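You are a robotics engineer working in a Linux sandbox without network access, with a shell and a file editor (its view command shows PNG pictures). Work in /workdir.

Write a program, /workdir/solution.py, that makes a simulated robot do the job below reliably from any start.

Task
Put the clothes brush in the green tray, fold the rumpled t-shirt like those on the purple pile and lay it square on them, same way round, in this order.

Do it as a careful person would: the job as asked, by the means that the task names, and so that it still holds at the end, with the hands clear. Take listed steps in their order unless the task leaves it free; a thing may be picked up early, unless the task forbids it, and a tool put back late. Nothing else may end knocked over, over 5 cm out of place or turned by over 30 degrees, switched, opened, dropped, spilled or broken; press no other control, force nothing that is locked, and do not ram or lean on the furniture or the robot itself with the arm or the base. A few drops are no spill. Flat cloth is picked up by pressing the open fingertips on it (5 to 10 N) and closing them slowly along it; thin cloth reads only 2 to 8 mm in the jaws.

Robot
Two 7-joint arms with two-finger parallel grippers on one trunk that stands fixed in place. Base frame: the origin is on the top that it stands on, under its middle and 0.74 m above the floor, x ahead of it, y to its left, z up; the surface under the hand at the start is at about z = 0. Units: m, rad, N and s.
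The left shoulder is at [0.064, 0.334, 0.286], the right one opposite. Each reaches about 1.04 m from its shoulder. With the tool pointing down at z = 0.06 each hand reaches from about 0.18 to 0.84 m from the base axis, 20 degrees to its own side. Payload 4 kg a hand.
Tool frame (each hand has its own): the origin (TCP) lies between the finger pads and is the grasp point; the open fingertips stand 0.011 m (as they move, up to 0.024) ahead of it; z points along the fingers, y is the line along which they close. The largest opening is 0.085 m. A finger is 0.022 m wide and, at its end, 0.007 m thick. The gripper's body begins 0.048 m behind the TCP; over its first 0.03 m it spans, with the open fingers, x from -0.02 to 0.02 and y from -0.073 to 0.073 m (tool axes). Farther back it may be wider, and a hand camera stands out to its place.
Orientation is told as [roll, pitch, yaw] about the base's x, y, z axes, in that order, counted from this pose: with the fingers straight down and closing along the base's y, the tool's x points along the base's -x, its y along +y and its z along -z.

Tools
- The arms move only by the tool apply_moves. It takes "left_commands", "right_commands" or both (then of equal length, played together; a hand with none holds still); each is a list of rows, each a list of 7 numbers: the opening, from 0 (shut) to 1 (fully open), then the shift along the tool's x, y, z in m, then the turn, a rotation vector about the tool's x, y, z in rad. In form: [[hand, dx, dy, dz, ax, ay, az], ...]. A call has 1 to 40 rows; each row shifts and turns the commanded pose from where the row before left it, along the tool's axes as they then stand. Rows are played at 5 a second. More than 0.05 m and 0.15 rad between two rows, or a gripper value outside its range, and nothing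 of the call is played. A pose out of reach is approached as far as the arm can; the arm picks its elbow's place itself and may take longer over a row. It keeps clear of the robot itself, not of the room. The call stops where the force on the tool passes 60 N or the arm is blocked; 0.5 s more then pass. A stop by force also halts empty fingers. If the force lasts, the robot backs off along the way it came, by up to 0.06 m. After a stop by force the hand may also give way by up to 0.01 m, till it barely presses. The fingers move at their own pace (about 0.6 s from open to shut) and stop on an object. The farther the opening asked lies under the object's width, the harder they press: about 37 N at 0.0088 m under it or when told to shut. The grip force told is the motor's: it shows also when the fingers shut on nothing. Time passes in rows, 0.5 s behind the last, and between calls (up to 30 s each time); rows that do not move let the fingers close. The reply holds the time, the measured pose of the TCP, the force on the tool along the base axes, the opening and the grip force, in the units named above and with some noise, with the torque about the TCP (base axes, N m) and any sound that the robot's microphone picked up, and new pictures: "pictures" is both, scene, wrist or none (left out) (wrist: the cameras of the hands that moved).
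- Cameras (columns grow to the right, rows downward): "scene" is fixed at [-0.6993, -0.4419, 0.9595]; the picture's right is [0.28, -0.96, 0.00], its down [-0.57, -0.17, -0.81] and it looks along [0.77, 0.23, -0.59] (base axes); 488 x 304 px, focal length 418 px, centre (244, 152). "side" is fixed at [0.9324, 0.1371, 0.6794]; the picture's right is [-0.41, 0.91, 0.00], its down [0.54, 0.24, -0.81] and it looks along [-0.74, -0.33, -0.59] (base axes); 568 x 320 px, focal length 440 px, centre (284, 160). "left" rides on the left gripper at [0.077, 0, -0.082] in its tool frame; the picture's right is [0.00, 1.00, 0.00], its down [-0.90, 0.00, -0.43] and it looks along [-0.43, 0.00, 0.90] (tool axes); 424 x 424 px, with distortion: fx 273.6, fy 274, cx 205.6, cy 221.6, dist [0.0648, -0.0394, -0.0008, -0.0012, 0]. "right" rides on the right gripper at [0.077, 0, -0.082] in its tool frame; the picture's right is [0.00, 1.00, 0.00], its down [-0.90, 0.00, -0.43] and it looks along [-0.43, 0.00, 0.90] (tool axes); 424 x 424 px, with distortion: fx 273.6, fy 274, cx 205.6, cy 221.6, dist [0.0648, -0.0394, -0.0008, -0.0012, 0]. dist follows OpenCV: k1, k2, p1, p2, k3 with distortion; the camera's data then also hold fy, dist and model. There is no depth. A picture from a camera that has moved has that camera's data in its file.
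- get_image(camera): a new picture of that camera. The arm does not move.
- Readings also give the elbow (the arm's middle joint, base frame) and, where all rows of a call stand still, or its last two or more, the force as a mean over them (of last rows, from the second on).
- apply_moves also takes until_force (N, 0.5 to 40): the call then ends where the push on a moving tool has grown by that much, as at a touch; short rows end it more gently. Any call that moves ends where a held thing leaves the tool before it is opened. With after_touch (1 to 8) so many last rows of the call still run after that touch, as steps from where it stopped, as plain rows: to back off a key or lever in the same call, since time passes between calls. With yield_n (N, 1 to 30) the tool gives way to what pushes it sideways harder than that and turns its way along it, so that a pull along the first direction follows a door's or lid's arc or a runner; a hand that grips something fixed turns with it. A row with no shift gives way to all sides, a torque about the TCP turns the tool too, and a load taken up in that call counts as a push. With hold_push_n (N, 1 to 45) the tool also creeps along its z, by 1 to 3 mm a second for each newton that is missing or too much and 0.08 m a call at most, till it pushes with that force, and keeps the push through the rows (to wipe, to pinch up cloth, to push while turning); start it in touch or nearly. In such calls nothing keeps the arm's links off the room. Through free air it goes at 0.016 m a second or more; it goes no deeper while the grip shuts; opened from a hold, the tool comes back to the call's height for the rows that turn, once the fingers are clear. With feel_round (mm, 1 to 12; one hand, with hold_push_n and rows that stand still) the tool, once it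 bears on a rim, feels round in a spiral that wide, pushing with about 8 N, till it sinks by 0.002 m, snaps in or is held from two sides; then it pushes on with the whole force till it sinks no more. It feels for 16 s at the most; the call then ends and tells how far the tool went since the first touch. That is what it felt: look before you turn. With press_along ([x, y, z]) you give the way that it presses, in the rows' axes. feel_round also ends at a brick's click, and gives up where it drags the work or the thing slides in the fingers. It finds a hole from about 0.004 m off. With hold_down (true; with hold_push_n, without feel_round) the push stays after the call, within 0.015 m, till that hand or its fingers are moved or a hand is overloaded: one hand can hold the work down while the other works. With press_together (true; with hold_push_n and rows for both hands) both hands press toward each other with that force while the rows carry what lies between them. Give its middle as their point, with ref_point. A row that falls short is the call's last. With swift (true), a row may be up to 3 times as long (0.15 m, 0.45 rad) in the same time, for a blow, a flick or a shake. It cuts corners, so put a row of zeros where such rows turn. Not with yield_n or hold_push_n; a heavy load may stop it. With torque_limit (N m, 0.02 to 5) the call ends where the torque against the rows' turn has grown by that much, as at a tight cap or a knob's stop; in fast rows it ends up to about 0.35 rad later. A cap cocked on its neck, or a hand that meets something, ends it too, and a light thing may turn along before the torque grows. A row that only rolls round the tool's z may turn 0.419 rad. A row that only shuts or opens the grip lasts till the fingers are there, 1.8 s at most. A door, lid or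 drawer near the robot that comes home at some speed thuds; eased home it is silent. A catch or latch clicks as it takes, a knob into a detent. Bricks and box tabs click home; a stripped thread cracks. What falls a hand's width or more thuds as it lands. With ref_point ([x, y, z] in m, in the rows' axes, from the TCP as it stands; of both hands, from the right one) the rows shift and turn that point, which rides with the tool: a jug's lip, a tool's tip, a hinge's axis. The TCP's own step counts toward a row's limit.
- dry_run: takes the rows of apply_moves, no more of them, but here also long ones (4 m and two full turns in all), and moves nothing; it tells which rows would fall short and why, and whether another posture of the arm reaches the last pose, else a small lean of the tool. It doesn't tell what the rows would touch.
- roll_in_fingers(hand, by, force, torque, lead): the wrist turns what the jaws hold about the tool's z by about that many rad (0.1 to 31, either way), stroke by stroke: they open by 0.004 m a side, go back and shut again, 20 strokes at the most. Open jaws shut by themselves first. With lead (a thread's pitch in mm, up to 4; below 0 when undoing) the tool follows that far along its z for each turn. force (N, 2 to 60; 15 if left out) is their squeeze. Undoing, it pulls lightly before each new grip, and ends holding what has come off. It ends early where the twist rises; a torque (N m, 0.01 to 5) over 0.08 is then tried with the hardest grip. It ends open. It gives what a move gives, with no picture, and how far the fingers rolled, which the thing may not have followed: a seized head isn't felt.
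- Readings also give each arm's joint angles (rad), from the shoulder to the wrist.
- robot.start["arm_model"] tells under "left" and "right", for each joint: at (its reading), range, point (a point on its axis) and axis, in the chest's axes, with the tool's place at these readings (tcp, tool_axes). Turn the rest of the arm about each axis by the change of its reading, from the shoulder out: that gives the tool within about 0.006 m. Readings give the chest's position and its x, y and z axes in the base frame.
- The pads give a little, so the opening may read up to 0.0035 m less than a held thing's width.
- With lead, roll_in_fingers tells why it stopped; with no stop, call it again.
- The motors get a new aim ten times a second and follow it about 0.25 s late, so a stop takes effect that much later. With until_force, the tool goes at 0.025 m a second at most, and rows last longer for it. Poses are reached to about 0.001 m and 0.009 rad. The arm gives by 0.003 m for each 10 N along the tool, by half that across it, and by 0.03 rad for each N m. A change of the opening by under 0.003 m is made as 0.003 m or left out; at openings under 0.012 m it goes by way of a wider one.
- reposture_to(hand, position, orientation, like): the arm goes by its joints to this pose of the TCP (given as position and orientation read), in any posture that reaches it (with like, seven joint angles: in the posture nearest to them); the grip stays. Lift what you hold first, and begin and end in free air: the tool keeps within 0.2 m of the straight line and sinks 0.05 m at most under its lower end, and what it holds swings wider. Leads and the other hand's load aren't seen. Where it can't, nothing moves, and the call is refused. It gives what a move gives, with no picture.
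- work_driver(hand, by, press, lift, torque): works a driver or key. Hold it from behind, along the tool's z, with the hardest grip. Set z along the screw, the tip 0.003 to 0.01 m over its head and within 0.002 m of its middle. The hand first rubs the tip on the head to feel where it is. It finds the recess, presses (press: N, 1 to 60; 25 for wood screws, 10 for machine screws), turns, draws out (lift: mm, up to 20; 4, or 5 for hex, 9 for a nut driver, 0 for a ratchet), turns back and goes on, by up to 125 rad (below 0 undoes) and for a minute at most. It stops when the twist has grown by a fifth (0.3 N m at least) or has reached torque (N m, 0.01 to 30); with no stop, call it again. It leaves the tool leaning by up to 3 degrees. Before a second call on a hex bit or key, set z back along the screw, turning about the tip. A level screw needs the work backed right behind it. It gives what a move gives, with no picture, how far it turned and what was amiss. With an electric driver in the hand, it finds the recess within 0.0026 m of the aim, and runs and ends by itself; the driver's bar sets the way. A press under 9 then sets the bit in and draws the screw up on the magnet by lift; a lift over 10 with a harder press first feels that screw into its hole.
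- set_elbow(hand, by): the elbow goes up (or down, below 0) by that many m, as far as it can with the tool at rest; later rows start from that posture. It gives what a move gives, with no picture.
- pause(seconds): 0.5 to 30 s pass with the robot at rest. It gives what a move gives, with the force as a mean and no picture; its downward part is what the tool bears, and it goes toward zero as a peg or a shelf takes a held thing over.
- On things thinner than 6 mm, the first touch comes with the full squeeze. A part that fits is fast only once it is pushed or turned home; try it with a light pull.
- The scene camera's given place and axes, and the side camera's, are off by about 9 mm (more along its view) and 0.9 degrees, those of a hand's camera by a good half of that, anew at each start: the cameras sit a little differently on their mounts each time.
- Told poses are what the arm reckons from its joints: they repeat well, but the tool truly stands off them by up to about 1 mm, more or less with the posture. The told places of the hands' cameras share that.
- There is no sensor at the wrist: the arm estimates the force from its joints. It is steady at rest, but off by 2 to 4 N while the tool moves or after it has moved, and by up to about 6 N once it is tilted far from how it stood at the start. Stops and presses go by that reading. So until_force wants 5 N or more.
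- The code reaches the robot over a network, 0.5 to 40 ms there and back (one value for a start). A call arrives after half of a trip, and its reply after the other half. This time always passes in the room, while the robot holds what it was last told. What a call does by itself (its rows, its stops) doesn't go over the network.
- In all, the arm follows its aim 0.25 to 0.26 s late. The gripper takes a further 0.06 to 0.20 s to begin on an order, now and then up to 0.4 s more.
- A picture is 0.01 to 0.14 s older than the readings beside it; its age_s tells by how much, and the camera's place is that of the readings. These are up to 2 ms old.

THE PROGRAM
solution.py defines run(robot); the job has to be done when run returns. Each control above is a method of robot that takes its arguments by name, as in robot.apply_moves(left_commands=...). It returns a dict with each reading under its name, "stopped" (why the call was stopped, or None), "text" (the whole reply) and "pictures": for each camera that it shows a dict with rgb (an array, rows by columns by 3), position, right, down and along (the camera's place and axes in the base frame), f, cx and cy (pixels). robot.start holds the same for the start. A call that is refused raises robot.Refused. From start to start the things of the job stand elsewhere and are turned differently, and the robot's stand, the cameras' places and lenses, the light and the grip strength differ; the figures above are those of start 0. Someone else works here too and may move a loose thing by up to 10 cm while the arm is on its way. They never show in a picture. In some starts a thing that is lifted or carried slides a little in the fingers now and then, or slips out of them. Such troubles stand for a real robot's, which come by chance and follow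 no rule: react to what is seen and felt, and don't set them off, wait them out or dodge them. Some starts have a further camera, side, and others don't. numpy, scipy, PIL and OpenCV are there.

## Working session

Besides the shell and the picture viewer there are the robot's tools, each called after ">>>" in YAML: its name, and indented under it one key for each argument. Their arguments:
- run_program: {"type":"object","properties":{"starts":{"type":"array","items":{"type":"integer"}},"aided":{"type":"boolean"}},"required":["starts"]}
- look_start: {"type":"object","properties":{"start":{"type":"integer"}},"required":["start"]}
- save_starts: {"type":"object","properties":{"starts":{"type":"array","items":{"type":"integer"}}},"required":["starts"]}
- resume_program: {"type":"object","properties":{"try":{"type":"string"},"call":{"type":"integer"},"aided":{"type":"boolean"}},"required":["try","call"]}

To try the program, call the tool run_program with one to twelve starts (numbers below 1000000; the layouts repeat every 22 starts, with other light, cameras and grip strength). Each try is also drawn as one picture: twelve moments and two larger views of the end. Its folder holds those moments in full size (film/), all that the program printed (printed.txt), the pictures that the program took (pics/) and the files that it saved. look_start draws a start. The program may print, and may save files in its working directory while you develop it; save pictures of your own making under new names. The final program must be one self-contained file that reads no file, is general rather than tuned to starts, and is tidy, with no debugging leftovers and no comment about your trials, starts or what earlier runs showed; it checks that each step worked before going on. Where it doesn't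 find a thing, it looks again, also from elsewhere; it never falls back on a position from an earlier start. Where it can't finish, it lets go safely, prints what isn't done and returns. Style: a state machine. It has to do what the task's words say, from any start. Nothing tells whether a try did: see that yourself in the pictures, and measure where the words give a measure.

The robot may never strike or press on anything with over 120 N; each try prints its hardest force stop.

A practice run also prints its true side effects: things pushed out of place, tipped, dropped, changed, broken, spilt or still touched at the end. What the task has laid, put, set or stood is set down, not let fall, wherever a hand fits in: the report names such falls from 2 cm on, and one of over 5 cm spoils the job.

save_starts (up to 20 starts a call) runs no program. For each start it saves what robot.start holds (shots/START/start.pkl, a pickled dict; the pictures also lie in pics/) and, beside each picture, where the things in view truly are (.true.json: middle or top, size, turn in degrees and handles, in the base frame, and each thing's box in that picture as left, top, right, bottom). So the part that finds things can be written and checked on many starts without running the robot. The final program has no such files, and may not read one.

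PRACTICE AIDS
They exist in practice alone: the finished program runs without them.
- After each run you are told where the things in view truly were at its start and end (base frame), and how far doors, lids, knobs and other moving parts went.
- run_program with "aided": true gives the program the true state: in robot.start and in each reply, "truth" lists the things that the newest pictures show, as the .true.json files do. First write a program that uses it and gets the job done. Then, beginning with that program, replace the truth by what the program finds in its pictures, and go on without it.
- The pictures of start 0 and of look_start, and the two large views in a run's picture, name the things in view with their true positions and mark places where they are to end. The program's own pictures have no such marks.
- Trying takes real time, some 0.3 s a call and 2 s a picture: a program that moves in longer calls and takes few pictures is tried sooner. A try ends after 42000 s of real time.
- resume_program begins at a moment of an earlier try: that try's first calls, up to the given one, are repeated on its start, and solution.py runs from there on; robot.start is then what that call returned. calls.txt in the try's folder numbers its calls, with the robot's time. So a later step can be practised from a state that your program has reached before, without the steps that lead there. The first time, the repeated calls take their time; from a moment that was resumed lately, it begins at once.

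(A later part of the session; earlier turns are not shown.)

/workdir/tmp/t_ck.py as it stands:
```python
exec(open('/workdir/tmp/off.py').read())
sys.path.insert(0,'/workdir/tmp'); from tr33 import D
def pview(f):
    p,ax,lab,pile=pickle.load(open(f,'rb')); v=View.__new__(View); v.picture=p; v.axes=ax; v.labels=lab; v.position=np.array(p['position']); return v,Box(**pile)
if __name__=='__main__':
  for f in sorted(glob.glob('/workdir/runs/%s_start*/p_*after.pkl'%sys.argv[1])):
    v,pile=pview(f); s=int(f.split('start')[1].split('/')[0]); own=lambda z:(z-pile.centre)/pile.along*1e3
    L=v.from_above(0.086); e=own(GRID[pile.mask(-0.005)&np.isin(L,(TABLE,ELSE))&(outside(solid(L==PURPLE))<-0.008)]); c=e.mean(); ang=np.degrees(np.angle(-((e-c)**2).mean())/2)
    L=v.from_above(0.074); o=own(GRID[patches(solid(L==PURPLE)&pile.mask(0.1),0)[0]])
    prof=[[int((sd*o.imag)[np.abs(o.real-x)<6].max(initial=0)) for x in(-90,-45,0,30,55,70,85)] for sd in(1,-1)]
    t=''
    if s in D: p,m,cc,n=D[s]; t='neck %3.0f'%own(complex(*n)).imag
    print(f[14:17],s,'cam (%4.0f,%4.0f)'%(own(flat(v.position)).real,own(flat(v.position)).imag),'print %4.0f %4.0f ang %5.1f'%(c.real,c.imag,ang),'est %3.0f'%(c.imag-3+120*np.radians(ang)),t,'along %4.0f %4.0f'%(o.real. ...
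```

```bash
cd /workdir && cat dev/src/50_plans.py; cat dev/hooks.py
```

```text
# ----------------------------------------------------------------------------- planning the folds

# The shirt lies face up. Each fold is made by pinching up its crease, so that the flap hangs, and by setting the
# crease down again with the flap beneath. The first side fold also takes the shirt to where it can be stacked
# from, and the cross fold is set down on the pile.
LAY_HEIGHT = 0.012  # of the fingertips, where they let go
TUCK = [(0.155, 0.14), (0.004, LAY_HEIGHT)]  # how a crease is set down: distance behind its place, and height
TAUT = 0.008  # a crease is stretched by so much
CHEST, CHEST_SPAN = 0.224, 0.1  # from the collar to the cross fold, and between the two pinches on it
OVERHANG = 0.03  # the folded shirt first hangs so far over the pile's edge, and is then drawn up
HARDEST_FOLD = 20.0  # a plan that costs more is not worth trying


def plan_second_fold(site, foot, yoke, side):
    """Fold a side under where the shirt lies."""
    up = unit(yoke - foot)
    outward = side * up / 1j
    inward, height, taut = through([(0, ON_CLOTH, 0)] + [(*key, TAUT / 2) for key in TUCK], [4, 4]).T
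    tracks = [np.column_stack([xyz(point - inward * outward + taut * away, height), np.angle(outward) + 0 * height])
              for point, away in ((foot, -up), (yoke, up))]
    return cheapest(make_plan(site, dict(zip(hands, tracks)), neat=True) for hands in (HANDS, HANDS[::-1]))


def plan_stack(site, start, up):
    """Lift the strip by its cross fold, carry it to the pile's collar end, and draw it on to the pile."""
    pile, hang = site.pile, CHEST - 0.02
    end = pile.centre - pile.along * (PILE_LENGTH / 2 - 0.028)  # the cross fold rolls out when it is let go
    top, brink, low = PILE_HEIGHT + hang + 0.03, PILE_HEIGHT + hang - OVERHANG, PILE_HEIGHT + 0.022
    keys = [(start, ON_CLOTH / 2), (start, 0.7 * hang), (start, top), (end + (hang + 0.035) * pile.along, top),
            (end + (hang + 0.035) * pile.along, brink + 0.005), (end + (hang - 0.02) * pile.along, brink),
            (end + 0.015 * pile.along, low + 0.006), (end, low)]
    plans = []
    for way in (1, -1):
        first, last = np.angle(way * up), np.angle(way * pile.along)
        early = np.clip(last - first, -0.55, 0.55)
        angles = [first, first + early / 2, first + early] + [last] * 5
        x, y, height, angle = through([(point.real, point.imag, z, turn) for (point, z), turn in zip(keys, angles)],
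                                      [2, 2, 6, 1, 1, 4, 1]).T
        across = 0.5j * CHEST_SPAN * np.exp(1j * angle)
        plans.append(make_plan(site, {hand: np.column_stack([xyz(x + 1j * y + SIDE[hand] * across, height), angle])
                                      for hand in HANDS}, neat=True, sweep=0))
    return cheapest(plans)


# ----------------------------------------------------------------------------- planning where to lay the shirt

DRAG = 0.055  # cloth that is laid down is pulled this much farther, to smooth it
LIFT_ROWS = 5


def crowding(left, right):
    """The cost of the arms' nearness, with the hands above these points."""
    apart = np.minimum(off_segment(left, BASE["right"], right), off_segment(right, BASE["left"], left))
    crossed = ((cross(left - BASE["left"], BASE["right"] - BASE["left"])
                * cross(left - BASE["left"], right - BASE["left"]) < 0)
               & (cross(right - BASE["right"], BASE["left"] - BASE["right"])
                  * cross(right - BASE["right"], left - BASE["right"]) < 0))
    return ramp(apart, 0.22, 0.135) + 9 * crossed


def elbowing(left, right):
    """The same for points so near each other that the tools have to lean apart."""
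    middle = (left + right) / 2
    natural = unit(unit(BASE["left"] - middle) - unit(BASE["right"] - middle))
    reach = np.maximum(np.abs(left - BASE["left"]), np.abs(right - BASE["right"]))
    return ramp(reach, 0.6, 0.76) + ramp(dot(natural, unit(left - right)), 0.25, -0.15)


def two_hands(site, left, right, nearness=crowding):
    """A rough cost of the hands working at these points of the table."""
    return at(site.ease["left"], left) + at(site.ease["right"], right) + nearness(left, right)


def any_two_hands(site, *stops, nearness=crowding):
    """The same for pairs of points in turn, whichever hand takes which."""
    return np.min([np.max([two_hands(site, *pair[::way], nearness) for pair in stops], 0) for way in (1, -1)], 0)


def stretching(left, right):
    """A rough cost of the hands reaching a crease, along which alone their tools can lean."""
    offsets = np.array([left - BASE["left"], right - BASE["right"]]) / unit(left - right)
    return ramp(np.hypot(offsets.imag, np.maximum(np.abs(offsets.real) - 0.27, 0)), 0.66, 0.69).sum(0)


def aloft(site, hand, point):
    """A rough cost of a hand being high above a point."""
    reach = np.abs(point - BASE[hand])
    return (ramp(reach, 0.78, 0.93) + ramp(reach, 0.24, 0.15) + ramp(off_segment(0, BASE[hand], point), 0.2, 0.12)
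            + ramp(off_segment(BASE[OTHER[hand]], BASE[hand], point), 0.26, 0.16) + ramp(at(site.tall, point), 0.08, 0.05))


def finishing_cost(site, spread, side):
    """A rough cost of folding this side and stacking a shirt whose own points `spread` takes to the table."""
    crease, pile = np.array([hold_point("foot", side), hold_point("yoke", side)]), site.pile
    pair = np.array([0.5, -0.5]) * CHEST_SPAN
    at_pile = np.array([max(elbowing(*(pile.centre + pile.along * (end + 1j * way * pair))) for end in (-0.09, 0.14))
                        for way in (1, -1)])
    return (any_two_hands(site, spread(crease), spread(crease - side * TUCK[0][0]))
            + np.min([two_hands(site, *spread(1j * (NECK.imag - CHEST) - way * pair), elbowing) + extra
                      for way, extra in zip((1, -1), at_pile - at_pile.min())], 0))


class Lays:
    """The places where cloth that hangs from the hands could be laid, and what they cost.

    `shape` has points of the laid cloth: x from the right hand to the left one, y behind the hands.
    Cloth that is `folding` hangs from a crease.
    """

    def __init__(self, site, hands, span, shape, folding=False):
        self.site, self.span, self.shape, self.folding = site, span, shape, folding
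        self.length = shape.imag.max()
        self.rear = self.length + DRAG + 0.03  # so far behind its place the cloth is let down
        self.end, self.back, side = (values.ravel() for values in np.meshgrid(
            GRID[::4, ::4][site.room[::4, ::4] > 0.02], np.exp(1j * np.arange(40) * np.pi / 20), (1, -1)[:len(hands)]))
        self.line = self.back / (1j * side)
        self.cost = 0.6 * sum(at(site.ease[hand], self.place(SIDE[hand] * span / 2)) for hand in hands)
        self.keep(self.cost < 3)
        stops = {hand: self.place(SIDE[hand] * span / 2 + 1j * np.linspace(0, self.rear, 7)) for hand in hands}
        for hand in hands:
            skimmed = self.place(SIDE[hand] * span / 2 + 1j * np.linspace(0.015 - SWEEP, DRAG + 0.04, 5))
            self.cost += 0.6 * aloft(site, hand, stops[hand][1:]).max(0) + ramp(at(site.room, skimmed).min(0), 0.05, 0.02)
        if len(hands) == 2:
            self.cost += 0.6 * crowding(**stops)[[0, -1]].sum(0)
        self.keep(self.cost < 4)
        for room, shift, weight, most in ((site.room, 0, 1.0, 0.03), (site.clear, 1j * (DRAG + 0.015), 0.5, 0.07)):
            room = at(room, self.place(shape + shift))
            cramped = ramp(room, 0.035, 0.0)
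            self.cost += weight * (0.5 * cramped.max(0) + 3 * cramped.mean(0))
            self.keep(room.min(0) > -most)
        self.keep(np.argsort(self.cost)[:30000 if folding else 8000])

    def keep(self, which):
        self.end, self.back, self.line, self.cost = (values[which] for values in
                                                     (self.end, self.back, self.line, self.cost))

    def place(self, points):
        """Where each lay takes these points of the shape."""
        return self.end + np.multiply.outer(np.real(points), self.line) + np.multiply.outer(np.imag(points), self.back)

    def unlike(self, k):
        """How far each lay is from this one."""
        return np.abs(self.end - self.end[k]) + 0.15 * (np.abs(self.back - self.back[k]) + np.abs(self.line - self.line[k]))

    def tracks(self, k, grips, middle):
        """Lift the cloth until it hangs, carry it over, and pull it down along the table."""
        points, low = [grip.point for grip in grips.values()], min(grip.height for grip in grips.values())
        centre, first_line = np.mean(points), points[0] - points[-1]
        start, finish = np.angle(first_line / 1j), np.angle(self.line[k] / 1j)
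        top = self.length + 0.07
        # The way down: distance behind the place, height, and the rows that lead there.
        descent = [(self.rear, top, 7), (self.rear - 0.01, self.length + 0.02, 1)]
        if self.folding:
            span = abs(first_line) + TAUT
            descent += [(DRAG + 0.175, 0.16, 2), (*TUCK[0], 2), (*TUCK[1], 4)]
        else:
            span = self.span
            descent += [(DRAG + 0.09, 0.09, 4), (DRAG + 0.035, 0.035, 2), (0.035, 0.03, 2), (0.015, LAY_HEIGHT, 1)]
        keys = [(centre, low, start, abs(first_line), 1), ((centre + middle) / 2, top + low, start, span, 0)]
        keys += [(self.end[k] + behind * self.back[k], height, finish, span, 0) for behind, height, _ in descent]
        x, y, height, angle, width, twisted = through([(point.real, point.imag, *rest) for point, *rest in keys],
                                                      [LIFT_ROWS] + [rows for _, _, rows in descent]).T
        tracks = {}
        for hand, grip in grips.items():
            point = x + 1j * y + SIDE[hand] * 0.5j * width * np.exp(1j * angle)
            closing = angle if len(grips) == 2 else np.unwrap(np.angle(point - BASE[hand]))
            twist = np.angle((grip.closing / np.exp(1j * closing[0])) ** 2) / 2
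            tracks[hand] = np.column_stack([xyz(point, height), closing + twist * (twisted if len(grips) == 2 else 1)])
        return tracks

    def plan(self, grips, middle, outlook, tries=6):
        """The best plan from these grips, counting the cost of the work to come after each lay."""
        cost, best = self.cost + outlook, Plan()
        for hand, grip in grips.items():
            over = self.place(SIDE[hand] * self.span / 2 + 1j * self.rear)
            cost += 0.3 * aloft(self.site, hand, np.linspace((grip.point + middle) / 2, over, 6)[1:-1]).max(0)
        for _ in range(tries):
            if not len(cost) or cost.min() + 1 > best.cost:
                break
            k = cost.argmin()
            plan = make_plan(self.site, self.tracks(k, grips, middle), self.folding, cost[k])
            best = cheapest([best, replace(plan, lands=self.place(self.shape)[:, k], lay=k)])
            cost[self.unlike(k) < (0.01 if self.folding else 0.12)] = np.inf
        return best


def plan_draw_out(site, middle, grips):
    """Lift the shirt by one of these grips and lay it out as a strip."""
    strip = spaced(np.array([0, 0.08 + 0.2j, 0.06 + 0.38j, 0.52j, -0.06 + 0.38j, -0.08 + 0.2j]), 24)
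    best = Plan()
    for hand in HANDS:
        lays = Lays(site, [hand], 0.0, strip)
        outlook = np.mean([any_two_hands(site, lays.place(np.array([0.02j, end]))) for end in (0.42j, 0.5j)], 0)
        for grip in sorted(grips, key=lambda grip: grip.doubt):
            if aloft(site, hand, grip.point) < 4 and grip.doubt + 1 < best.cost:
                best = cheapest([best, lays.plan({hand: grip}, middle, outlook + grip.doubt, tries=3)])
    return best


def plan_open_strip(site, cloth, ends):
    """Lift a strip by both ends, so that it unrolls, and lay it out."""
    sail = spaced(np.array([0.25, 0.2 + 0.18j, 0.08 + 0.3j, -0.08 + 0.3j, -0.2 + 0.18j, -0.25]), 30)
    lays = Lays(site, HANDS, abs(ends[0].point - ends[1].point) + 0.03, np.append(sail, 0.55 * sail + 0.05j))
    outlook = np.mean([np.minimum(*(extra + any_two_hands(site, lays.place(sided(np.array([end, 0.07 + 0.27j]), side)))
                                    for end, extra in ((0.24, 0), (-0.24, 1)))) for side in (1, -1)], 0)
    return cheapest(lays.plan(dict(zip(HANDS, grips)), cloth.middle, outlook) for grips in (ends, ends[::-1])
                    if two_hands(site, grips[0].point, grips[1].point) < 9)


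# The ways to hang the shirt: the left and the right hand's hold, and the chance that it then lies flat.
HANGS = {((left, side), (right, side if left != right else -side)): chance for side in (1, -1)
         for left, right, chance in (("hem", "hem", 0.7), ("hem", "sleeve", 0.5), ("sleeve", "hem", 0.5),
                                     ("shoulder", "shoulder", 0.3), ("sleeve", "sleeve", 0))}
TURNED_OVER = 0.45  # the share of that chance that is left if the lay also turns the shirt over
# The ways to hang it for the first side fold.
FOLDS = [((left, side), (right, side)) for side in (1, -1) for left, right in (("foot", "yoke"), ("yoke", "foot"))]


class Strategy:
    """Looks several lays ahead, to get the shirt flat and face up, and then to where it can be stacked from."""

    ONE_MORE, HOPELESS, REHEARSALS = 3.0, 40.0, 12

    def __init__(self, site):
        self.site, self.lays = site, {}
        self.rest = {fold: self.rehearse(fold) for fold in FOLDS}  # the cost of the work that follows each lay
        self.gain = {}  # what is saved of it by the chance of the shirt lying flat
        self.retake, self.finish, self.down, self.axis = {}, {}, {}, {}
        for hang in HANGS:
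            spread = self.spreader(hang)
            holds = {other: spread(np.array([hold_point(*hold) for hold in other])) for other in (*HANGS, *FOLDS)}
            self.down[hang], self.axis[hang] = self.face_down(spread), spread(np.array([0.03j, MIDDLE]))
            self.retake[hang] = {other: two_hands(site, *holds[other]) for other in HANGS}
            self.finish[hang] = 99 * self.down[hang] + np.min(
                [two_hands(site, *holds[fold]) + stretching(*holds[fold]) + self.lowest(fold, self.rest[fold])
                 for fold in FOLDS], 0)
        self.weigh()
        self.confirm()

    def has_room(self):
        """Whether there is any place to fold the shirt in and to stack it from."""
        return min(self.lowest(fold, self.rest[fold]) for fold in FOLDS) < self.HOPELESS

    def weigh(self):
        """Work out the costs that follow each lay, from those of finishing after it."""
        best = dict.fromkeys(HANGS, (self.HOPELESS, self.HOPELESS))  # from face down, and from face up
        for _ in range(12):
            for hang, chance in HANGS.items():
                rest = self.ONE_MORE + np.min([self.retake[hang][other] + np.where(self.down[hang], *best[other])
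                                               for other in HANGS], 0)
                self.rest[hang], self.gain[hang] = rest, chance * np.maximum(rest - self.finish[hang], 0)
                best[hang] = [self.lowest(hang, rest - share * self.gain[hang]) for share in (TURNED_OVER, 1)]
< truncated lines 253-260 >
...ey=lambda hang: costs[hang].min(initial=np.inf))
            if costs[hang].min(initial=np.inf) > self.HOPELESS:
                return
            k = costs[hang].argmin()
            lie = self.outcome(hang, k)[0]
            plan = self.plan_first_fold(Cloth(drawn(lie.spread(OUTLINE)), nothing, nothing), {1: lie, -1: lie})[1]
            self.learn(lie, plan.cost - 2)
            tried = {hang: tried[hang] + 99 * self.likeness(hang, lie) ** 4 + 2 * self.likeness(hang, lie) for hang in HANGS}

    def likeness(self, hang, lie):
        """Near 1 for the lays of this hang that leave the shirt in this lie."""
        return np.exp(-(np.abs(self.axis[hang] - lie.spread(np.array([[0.03j], [MIDDLE]]))).max(0) / 0.05) ** 2)

    def learn(self, lie, cost):
        """Note what finishing costs from this lie."""
        for hang in HANGS:
            self.finish[hang] += self.likeness(hang, lie) * np.maximum(min(cost, self.HOPELESS) - self.finish[hang], 0)
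        self.weigh()

    @staticmethod
    def kind(hang):
        return hang[0][0], hang[1][0]

    @staticmethod
    def face_down(spread):
        middle, across, up = spread(MIDDLE + np.array([0, 0.01, 0.01j]))
        return cross(across - middle, up - middle) < 0

    def lowest(self, hang, outlook):
        return (self.lays[self.kind(hang)].cost + outlook).min(initial=self.HOPELESS)

    def spreader(self, hang):
        """The function that takes points of the face-up shirt to where each lay of this hang puts them."""
        left, right = (hold_point(*hold) for hold in hang)

        def hanging(own):
            point = (own - (left + right) / 2) / unit(left - right)
            return point.real + 1j * np.abs(point.imag)

        if self.kind(hang) not in self.lays:
            outline = spaced(OUTLINE, 36)
            shape = hanging(np.concatenate([OUTLINE, outline, MIDDLE + 0.55 * (outline[::2] - MIDDLE),
                                            np.linspace(left, right, 6)]))
            if hang[0][0] == hang[1][0]:
                shape = np.clip(shape.real, -0.195, 0.195) + 1j * shape.imag  # loose sleeves need little room
            self.lays[self.kind(hang)] = Lays(self.site, HANDS, abs(left - right), shape, hang in FOLDS)
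        return lambda own: self.lays[self.kind(hang)].place(hanging(own))

    def rehearse(self, fold):
        """Plan what follows the most promising lays of a first fold; return its cost, which is UNFIT for the rest."""
        spread, side = self.spreader(fold), -fold[0][1]
        lays = self.lays[self.kind(fold)]
        foot, yoke, chest, collar = spread(np.array([hold_point("foot", side), hold_point("yoke", side),
                                                     1j * (NECK.imag - CHEST), THROAT]))
        estimate = lays.cost + finishing_cost(self.site, spread, side) + 99 * self.face_down(spread)
        outlook = np.full(len(estimate), UNFIT)
        for _ in range(self.REHEARSALS):
            if estimate.min(initial=UNFIT) > self.HOPELESS / 2 or (outlook < 3).sum() >= 4:
                break
            k = estimate.argmin()
            cost = plan_stack(self.site, chest[k], unit(collar[k] - chest[k])).cost
            if cost < HARDEST_FOLD:
                outlook[k] = 0.6 * (cost + plan_second_fold(self.site, foot[k], yoke[k], side).cost)
            estimate += 4 * min(outlook[k] / 6, 2) * np.exp(-(lays.unlike(k) / 0.12) ** 2) + 99 * (lays.unlike(k) < 0.05)
        return outlook

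    def plan_first_fold(self, cloth, ready):
        """Of the {side: lie} that are ready, the side to fold first, and its plan."""
        options = []
        for fold in FOLDS:
            side = fold[0][1]
            if side in ready:
                grips = [cloth.crease_grips(ready[side], side)[name] for name, _ in fold]
                if two_hands(self.site, grips[0].point, grips[1].point) < 12:
                    lays = self.lays[self.kind(fold)]
                    options.append((side, lays.plan(dict(zip(HANDS, grips)), cloth.middle, self.rest[fold], tries=4)))
        return min(options, key=lambda option: option[1].cost, default=(0, Plan()))

    def plan_hang(self, cloth, lie, face, recent):
        """The next hang and its plan; hangs like the `recent` ones are the less likely to help."""
        options, best = [], (None, Plan())
        for hang in HANGS:
            grips = cloth.hold_grip(lie, *hang), cloth.hold_grip(lie, *hang[::-1])
            repeats = [set(self.kind(hang)) == set(self.kind(other)) for other in recent]
            if all(grips) and abs(grips[0].point - grips[1].point) > 0.08 and sum(repeats[-2:]) < 2:
                mirrored = tuple((name, -side) for name, side in hang)
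                opens = lie.falls_open(*(hold_point(*hold) for hold in hang))
                outlook = ((1 + face) / 2 * (self.rest[hang] - opens * self.gain[hang])
                           + (1 - face) / 2 * (self.rest[mirrored] - opens * TURNED_OVER * self.gain[mirrored])
                           + 2 * (not opens) + 0.8 * sum(repeats[-3:]) + sum(repeats[-1:])
                           + 0.5 * two_hands(self.site, grips[0].point, grips[1].point)
                           + grips[0].doubt + grips[1].doubt)
                lays = self.lays[self.kind(hang)]
                options.append(((lays.cost + outlook).min(initial=UNFIT), hang, lays, grips, outlook))
        for estimate, hang, lays, grips, outlook in sorted(options, key=lambda option: option[0]):
            if estimate + 1 < best[1].cost:
                plan = lays.plan(dict(zip(HANDS, grips)), cloth.middle, outlook)
                best = (hang, plan) if plan.cost < best[1].cost else best
        return best

    def outcome(self, hang, k):
        """The lie that one lay of this hang should leave, and whether it turns the shirt over."""
        low, middle = self.axis[hang][:, k]
        turn = unit(middle - low) / 1j
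        return Lie(middle - turn * MIDDLE, turn), self.down[hang][k]




# ============================================================ development hooks (not in the final program)
import builtins,re,os,pickle,time
_log=open('log.txt','a',buffering=1)
def print(*a): builtins.print(*a,file=_log)
START=int((re.findall(r'start(\d+)',os.getcwd()) or ['0'])[-1])
def _v(a,n): return '['+' '.join('%.*f'%(n,x) for x in a)+']'
def _c(z): return '(%.3f,%.3f)'%(np.real(z),np.imag(z))
_send=Arms.send
def send(self,commands,options):
    t0=self.reply['t']; w=time.time(); m=_send(self,commands,options); r=self.reply
    print('   t%.1f +%.1f r%.0f n%d'%(r['t'],r['t']-t0,time.time()-w,len(next(iter(commands.values())))),*[k[:5] for k,v in options.items() if v],*['%s %s F%s w%.1f dq%s'%(h[0],_v(r[h+'_position'],3),_v(r[h+'_ft_force'],0),1e3*r[h+'_grip_width'],_v((self.joints(h)-posture(h,*self.measured(h))[0])[[0,2,4]],1)) for h in HANDS if h+'_commands' in commands],'miss %.0f'%(1e3*m) if m>0.008 else '',(r['stopped'] or '').split(';')[0][:110])
    extra=[l for l in r['text'].split('\n') if l and not l.startswith(('t:','left_','right_','chest','stopped')) and 'joints allow' not in l]
    if extra: print('      !',' | '.join(extra)[:400])
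    return m
Arms.send=send
class Spy:
    def __init__(s,r): s.r=r
    def __getattr__(s,k): return getattr(s.r,k)
    def reposture_to(s,**k):
        w=time.time()
        try: r=s.r.reposture_to(**k)
        except s.r.Refused as e: print('      ! reposture refused',k['hand'],_v(k['position'],2),str(e)[:200]); raise
        print('   t%.1f r%.0f repost'%(r['t'],time.time()-w),k['hand'][0],_v(r[k['hand']+'_position'],3),'dq %.2f'%np.abs(np.array(r[k['hand']+'_joint angles'])-k['like']).max(),r['stopped'] or ''); return r
_init=Job.__init__
def __init__(self,robot): _init(self,Spy(robot))
Job.__init__=__init__
RUN=int((re.findall(r'runs/(\d+)_',os.getcwd()) or ['0'])[-1])
_look=Eyes.look; LAST=[]
def look(self,points,height=0.66,unlike=()):
    v=_look(self,points,height,unlike); LAST.append(v); del LAST[:-3]; return v
Eyes.look=look
_me=mounting_error
def mounting_error(v): e=_me(v); print('mount',_v(e*1e3,0)); return e
_aim=Job.aim_at_brush
def aim_at_brush(self,hand,top): s=_aim(self,hand,top); print('  aim',_c(s)); return s
Job.aim_at_brush=aim_at_brush
NIMG=[0]
def picture(job,name,z=0.004,lines=(),dots=(),centre=None,view=None):
    v=view or LAST[-1]; im=v.from_above(z,v.picture['rgb'])[:,:,::-1]; K=2
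    c=job.cloth.middle if centre is None else centre; i,j=cell(c); i=int(np.clip(i,90,309)); j=int(np.clip(j,90,459))
    fine=GRID[i-90,j-90]+CELL/K*(np.arange(180*K)[:,None]+1j*np.arange(180*K))
    im=cv2.remap(v.picture['rgb'],*v.pixels(xyz(fine,z)),cv2.INTER_CUBIC)[:,:,::-1].copy()
    def px(p): q=(np.atleast_1d(p)-fine[0,0])/CELL*K; return np.int32(np.round(np.stack([q.imag,q.real],-1)))
    for l,col in lines: cv2.polylines(im,[px(l)],False,col,1)
    for d,col in dots: cv2.circle(im,px(d)[0].tolist(),3,col,1)
    im=np.ascontiguousarray(im[::-1,::-1]); cv2.putText(im,'%d %s'%(START,name),(3,352),0,0.45,(255,255,255),1)
    NIMG[0]+=1; cv2.imwrite('d_%02d.png'%NIMG[0],im); print('picture',NIMG[0],name)
_pinch=Job.pinch
def pinch(self,plan,thick=False,opening=0.04):
    lines=[]; dots=[]
    if plan.paths:
        for h,(P,A) in plan.paths.items():
            col=(0,255,0) if h=='left' else (0,128,255); p=flat(P[1]+TIP/2*A[1][:,2]); lines+=[(p+np.array([-0.02,0.02])*flat(A[1][:,1]),col)]; dots+=[(flat(P[-3]),col)]
            print('  plan',h,_c(p),'->',_c(flat(P[-3])),'lean %.2f max %.2f end %.2f cost %.2f'%(np.arccos(-A[1][2,2]),np.arccos(-A[1:-1,2,2]).max(),np.arccos(-A[-3][2,2]),plan.cost))
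    if STATE[0]=='fold_first': self.lie=self.ready[self.first_side]
    if STATE[0] in('spread','fold_first','fold_second'): lines.append((self.lie.place(spaced(OUTLINE,150)),(0,200,200)))
    if STATE[0]=='stack': lines.append((self.strip.corners()[[0,1,2,3,0]],(0,200,200)))
    tag=STATE[0]+('_'+''.join(n[:2] for n,_ in self.hangs[-1]) if STATE[0]=='spread' else '')
    picture(self,tag+' %.1f'%plan.cost,lines=lines,dots=dots,view=SHIRTVIEW[0])
    _pinch(self,plan,thick,opening)
Job.pinch=pinch
_sqd=Cloth.squared
def squared(self,along):
    b,r=_sqd(self,along); o=(self.points-b.centre)/b.along; print('  squared %.3f x %.3f ragged %.0f/%.0f turn %.1f'%(b.length,b.width,1e3*r.max(),1e3*r.min(),np.degrees(np.angle(b.along/along))),'widths',_v([1e3*np.ptp(o.imag[np.abs(o.real-y)<0.008]) if (np.abs(o.real-y)<0.008).any() else 0 for y in(-.19,-.1,0,.1,.165)],0),'print',_c(((GRID[self.emblem]-b.centre)/b.along).mean()) if self.emblem.any() else ''); return b,r
Cloth.squared=squared
def film(self,name,at_=None):
    for cam in [c for c in('scene','side') if c in self.arms.robot.start['pictures']][-1:]:
        try: p=self.arms.robot.get_image(camera=cam)['pictures'][cam]
        except KeyError: return
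        o=np.array([p['right'],p['down'],p['along']])@(at_-p['position']); u,v=o[:2]/o[2]*p['f']+[p['cx'],p['cy']]; k=0.45*p['f']/o[2]/360
        im=cv2.warpAffine(p['rgb'][:,:,::-1],np.array([[k,0,u-180*k],[0,k,v-180*k]]),(360,360),flags=cv2.INTER_CUBIC|cv2.WARP_INVERSE_MAP)
        cv2.putText(im,'%d %s'%(START,name),(3,352),0,0.5,(255,255,255),1); cv2.imwrite('f_%02d_%s.png'%(NIMG[0],name),im)
def pile_picture(job,name,z=0.07):
    v=LAST[-1]; pile=job.site.pile; N=360; size=0.34; t=np.linspace(-size/2,size/2,N); fine=pile.centre+pile.along*(-t[:,None]-1j*t[None,:])
    im=cv2.remap(v.picture['rgb'],*v.pixels(xyz(fine,z)),cv2.INTER_CUBIC)[:,:,::-1].copy(); q=(pile.corners()-pile.centre)/pile.along
    cv2.polylines(im,[np.int32(np.round(np.stack([-q.imag/size+.5,-q.real/size+.5],-1)*(N-1)))],True,(0,255,255),1)
    cv2.putText(im,'%d %s'%(START,name),(3,352),0,0.5,(255,255,255),1); cv2.imwrite('p_%02d_%s.png'%(NIMG[0],name),im)
    pickle.dump((dict(v.picture,position=v.position),v.axes,v.labels,pile.__dict__),open('p_%02d_%s.pkl'%(NIMG[0],name),'wb'))
_sb=Job.see_brush
def see_brush(self):
    b,t=_sb(self); o=(b.corners()-self.site.tray.centre)/self.site.tray.along; print('  brush',_c(b.centre),'%.3f x %.3f top %.3f in tray %.3f %.3f'%(b.length,b.width,t,np.abs(o.real).max(),np.abs(o.imag).max())); return b,t
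Job.see_brush=see_brush
_sp=Job.see_pile
def see_pile(self): r=_sp(self); pile_picture(self,'before',0.058); return r
Job.see_pile=see_pile
_cs=Job.check_stack
def check_stack(self):
    try: return _cs(self)
    finally:
        pile_picture(self,'after'); film(self,'after',xyz(self.site.pile.centre,0.05)); pile=self.site.pile; L=LAST[-1].from_above(PILE_HEIGHT+0.012); o=(GRID[patches(solid(L==PURPLE)&pile.mask(0.1),0)[0]]-pile.centre)/pile.along; e=print_on(pile,L)
        print('  stack along %.0f %.0f across %.0f %.0f'%tuple(1e3*np.array([o.real.min(),o.real.max(),o.imag.min(),o.imag.max()])),'print',_c((e-self.pile_print)/pile.along) if e else None)
Job.check_stack=check_stack
_so=Job.start_over
def start_over(self,reason): picture(self,'bad',view=SHIRTVIEW[0],lines=[(self.lie.place(spaced(OUTLINE,150)),(0,200,200))] if self.lie else []); return _so(self,reason)
Job.start_over=start_over
SHIRTVIEW=[None]; _see=Job.see_shirt
def see_shirt(self):
    n=[0]; first=[]; old=self.eyes.look
    def l(*a,**k): v=old(*a,**k); first.append(v); return v
    self.eyes.look=l
    try: c=_see(self)
    finally: del self.eyes.look
    SHIRTVIEW[0]=first[0]; b=Box.around(c.mask); print('shirt area %.4f box %.3f x %.3f print %.4f views %d'%(area(c.mask),b.length,b.width,area(c.emblem),len(first)),_c(c.middle))
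    pickle.dump((np.packbits(c.mask),np.packbits(c.emblem),np.packbits(c.hidden),self.site.pile.__dict__,self.site.tray.__dict__),open('m_%02d.pkl'%(NIMG[0]+1),'wb')); return c
Job.see_shirt=see_shirt
_fit=fit_lie
def fit_lie(mask,creased):
    l,c=_fit(mask,creased); print('  fit',creased,'%.1f'%(1e3*c)); return l,c
_isf=Cloth.is_folded
def is_folded(self,lie,side):
    r=_isf(self,lie,side); own=lie.own(self.points); print('  folded',r,side,*[_v([1e3*(s*own.real)[np.abs(own.imag-y)<0.012].max(initial=0) for y in(.02,.11,.2,.29,.37)],0) for s in(side,-side)],'y %.0f %.0f'%(1e3*own.imag.min(),1e3*own.imag.max()),'print',_c(lie.own(GRID[self.emblem]).mean()) if self.emblem.any() else '')
    return r
Cloth.is_folded=is_folded
STATE=['']
def _wrap(name):
    f=getattr(Job,name)
    def g(self):
        STATE[0]=name; print('==',name,'t',self.arms.reply['t'])
        try: return f(self)
        except (ValueError,IndexError):
            import traceback; print('   TRACE',traceback.format_exc()); raise
    g.__name__=name; setattr(Job,name,g)
_arr=Site.arrange
def arrange(self,pile,tray): print('  pile',_c(pile.centre),'%.0f'%np.degrees(np.angle(pile.along)),'tray',_c(tray.centre)); _arr(self,pile,tray)
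Site.arrange=arrange
def finish_hooks():
    for n in [n for n in 'survey take_brush place_brush check_brush inspect make_out draw_out open_strip spread fold_first check_first fold_second check_strip stack check_stack take_off'.split() if hasattr(Job,n)]: _wrap(n)
```

```bash
cd /workdir && cat tmp/tr33.py && python3 tmp/tr33.py; cat tmp/t_ck2.py
```

```text
import numpy as np
D={176:((0.279,-0.516,-106),(0.275,-0.513,0.076),[[0.372,-0.485,0.072],[0.342,-0.598,0.067],[0.322,-0.514,0.067],[0.332,-0.537,0.082]],[0.387,-0.556]),
182:((0.262,-0.047,140),(0.268,-0.042,0.077),[[0.235,-0.136,0.071],[0.174,-0.082,0.069],[0.235,-0.077,0.067],[0.29,-0.078,0.096]],[0.196,-0.125]),
188:((0.271,-0.038,108),(0.278,-0.04,0.078),[[0.21,-0.105,0.075],[0.188,-0.056,0.073],[0.214,-0.086,0.071],[0.259,-0.037,0.086]],[0.171,-0.067]),
189:((0.217,-0.062,142),(0.222,-0.058,0.078),[[0.214,-0.152,0.075],[0.162,-0.104,0.077],[0.173,-0.09,0.076],[0.23,-0.115,0.093]],[0.148,-0.145]),
190:((0.515,0.391,26),(0.52,0.382,0.078),[[0.437,0.448,0.067],[0.538,0.487,0.069],[0.526,0.428,0.098],[0.501,0.425,0.067]],[0.457,0.478]),
191:((0.687,0.389,38),(0.688,0.379,0.077),[[0.585,0.404,0.072],[0.655,0.461,0.071],[0.653,0.421,0.067],[0.66,0.384,0.097]],[0.612,0.465]),
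192:((0.232,-0.536,-79),(0.223,-0.527,0.075),[[0.285,-0.454,0.069],[0.314,-0.538,0.076],[0.265,-0.469,0.076],[0.299,-0.555,0.081]],[0.338,-0.516]),
193:((0.565,0.411,78),(0.574,0.4,0.077),[[0.483,0.369,0.072],[0.494,0.46,0.067],[0.516,0.412,0.076],[0.531,0.385,0.078]],[0.46,0.423]),
194:((0.273,-0.414,-123),(0.265,-0.414,0.076),[[0.364,-0.417,0.072],[0.312,-0.507,0.067],[0.348,-0.411,0.075],[0.313,-0.447,0.067]],[0.34,-0.504]),
195:((0.222,0.026,-113),(0.218,0.034,0.077),[[0.327,0.049,0.069],[0.297,-0.02,0.077],[0.269,0.005,0.067],[0.25,0.074,0.096]],[0.321,-0.013]),
196:((0.218,-0.491,-86),(0.211,-0.487,0.077),[[0.286,-0.427,0.08],[0.301,-0.517,0.072],[0.262,-0.474,0.068],[0.249,-0.452,0.099]],[0.329,-0.492])}
def show(D):
  for s,(p,m,c,n) in D.items():
    f=lambda q:(complex(*q[:2])-complex(*p[:2]))/np.exp(1j*np.radians(p[2]+90))*1e3
    g=lambda z:'(%4.0f,%4.0f)'%(z.real,z.imag)
    print(s,'mid',g(f(m)),'neck',g(f(n)),'hem',g(f(c[0])),g(f(c[1])),'sleeves',g(f(c[2])),c[2][2],g(f(c[3])),c[3][2])
if __name__=='__main__': show(D)
176 mid (  -5,   2) neck ( 115,  -9) hem (  81,  55) (  83, -61) sleeves (  41,  14) 0.067 (  57,  -6) 0.082
182 mid (  -8,   1) neck ( 102,  -0) hem (  86,  37) (  83, -45) sleeves (  40,  -1) 0.067 (   6,  41) 0.096
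188 mid (  -6,   4) neck ( 104,  -3) hem (  79,  45) (  84,  -9) sleeves (  69,  28) 0.071 (  11,  -5) 0.086
189 mid (  -6,   1) neck ( 108,  -3) hem (  73,  53) (  67, -17) sleeves (  49, -17) 0.076 (  34,  43) 0.093
190 mid ( -10,  -1) neck ( 104,  14) hem (  85,  45) (  76, -63) sleeves (  28, -26) 0.098 (  37,  -2) 0.067
191 mid (  -8,   5) neck ( 106,  12) hem (  75,  71) (  76, -19) sleeves (  46,   7) 0.067 (  13,  24) 0.097
192 mid (  -7,  11) neck ( 108,  -1) hem (  68,  70) (  80, -18) sleeves (  45,  59) 0.076 (  62, -31) 0.081
193 mid ( -11,   9) neck ( 105,  10) hem (  71,  58) (  80, -33) sleeves (  48,   9) 0.076 (  28,  33) 0.078
194 mid (  -7,  -4) neck ( 105, -39) hem (  78,  47) (  83, -57) sleeves (  61,  43) 0.075 (  52,  -6) 0.067
195 mid (  -7,   6) neck ( 106,   3) hem (  88,  62) (  87, -13) sleeves (  51,  -1) 0.067 (   7,  55) 0.096
196 mid (  -7,   4) neck ( 111,  -9) hem (  72,  59) (  81, -32) sleeves (  45,  14) 0.068 (  34,  37) 0.099
import sys; sys.path.insert(0,'/workdir/tmp')
exec(open('/workdir/tmp/t_ck.py').read().split("if __name__")[0])
for f in sorted(glob.glob('/workdir/runs/%s_start*/p_*after.pkl'%sys.argv[1])):
    view,pile=pview(f); b,_=pview([g for g in sorted(glob.glob(f[:f.rindex('/')]+'/p_*before.pkl')) if g<f][-1]); pm=stack_in(b,pile)&pile.mask(0.03); pp=print_on(pile,b.from_above(PILE_HEIGHT))
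    stack, emblem = stack_in(view, pile), print_on(pile, view.from_above(PILE_HEIGHT + 0.024))
    so = stack & ~pile.mask(0.016) & (outside(pm) > 0.004); width = np.ptp(np.quantile(cross(pile.along, GRID[stack]), [0.001, 0.999])); sh=(emblem-pp)/pile.along
    print(f[14:26],'out',so.sum(),(stack & ~pile.mask(0.016)).sum(),'width %.0f'%(1e3*width),'pile %.0f'%(1e3*np.ptp(cross(pile.along,GRID[pm]))),'shift %.0f %.0f'%(1e3*sh.real,1e3*sh.imag),'same view',np.allclose(view.position,b.position,atol=0.01))
```

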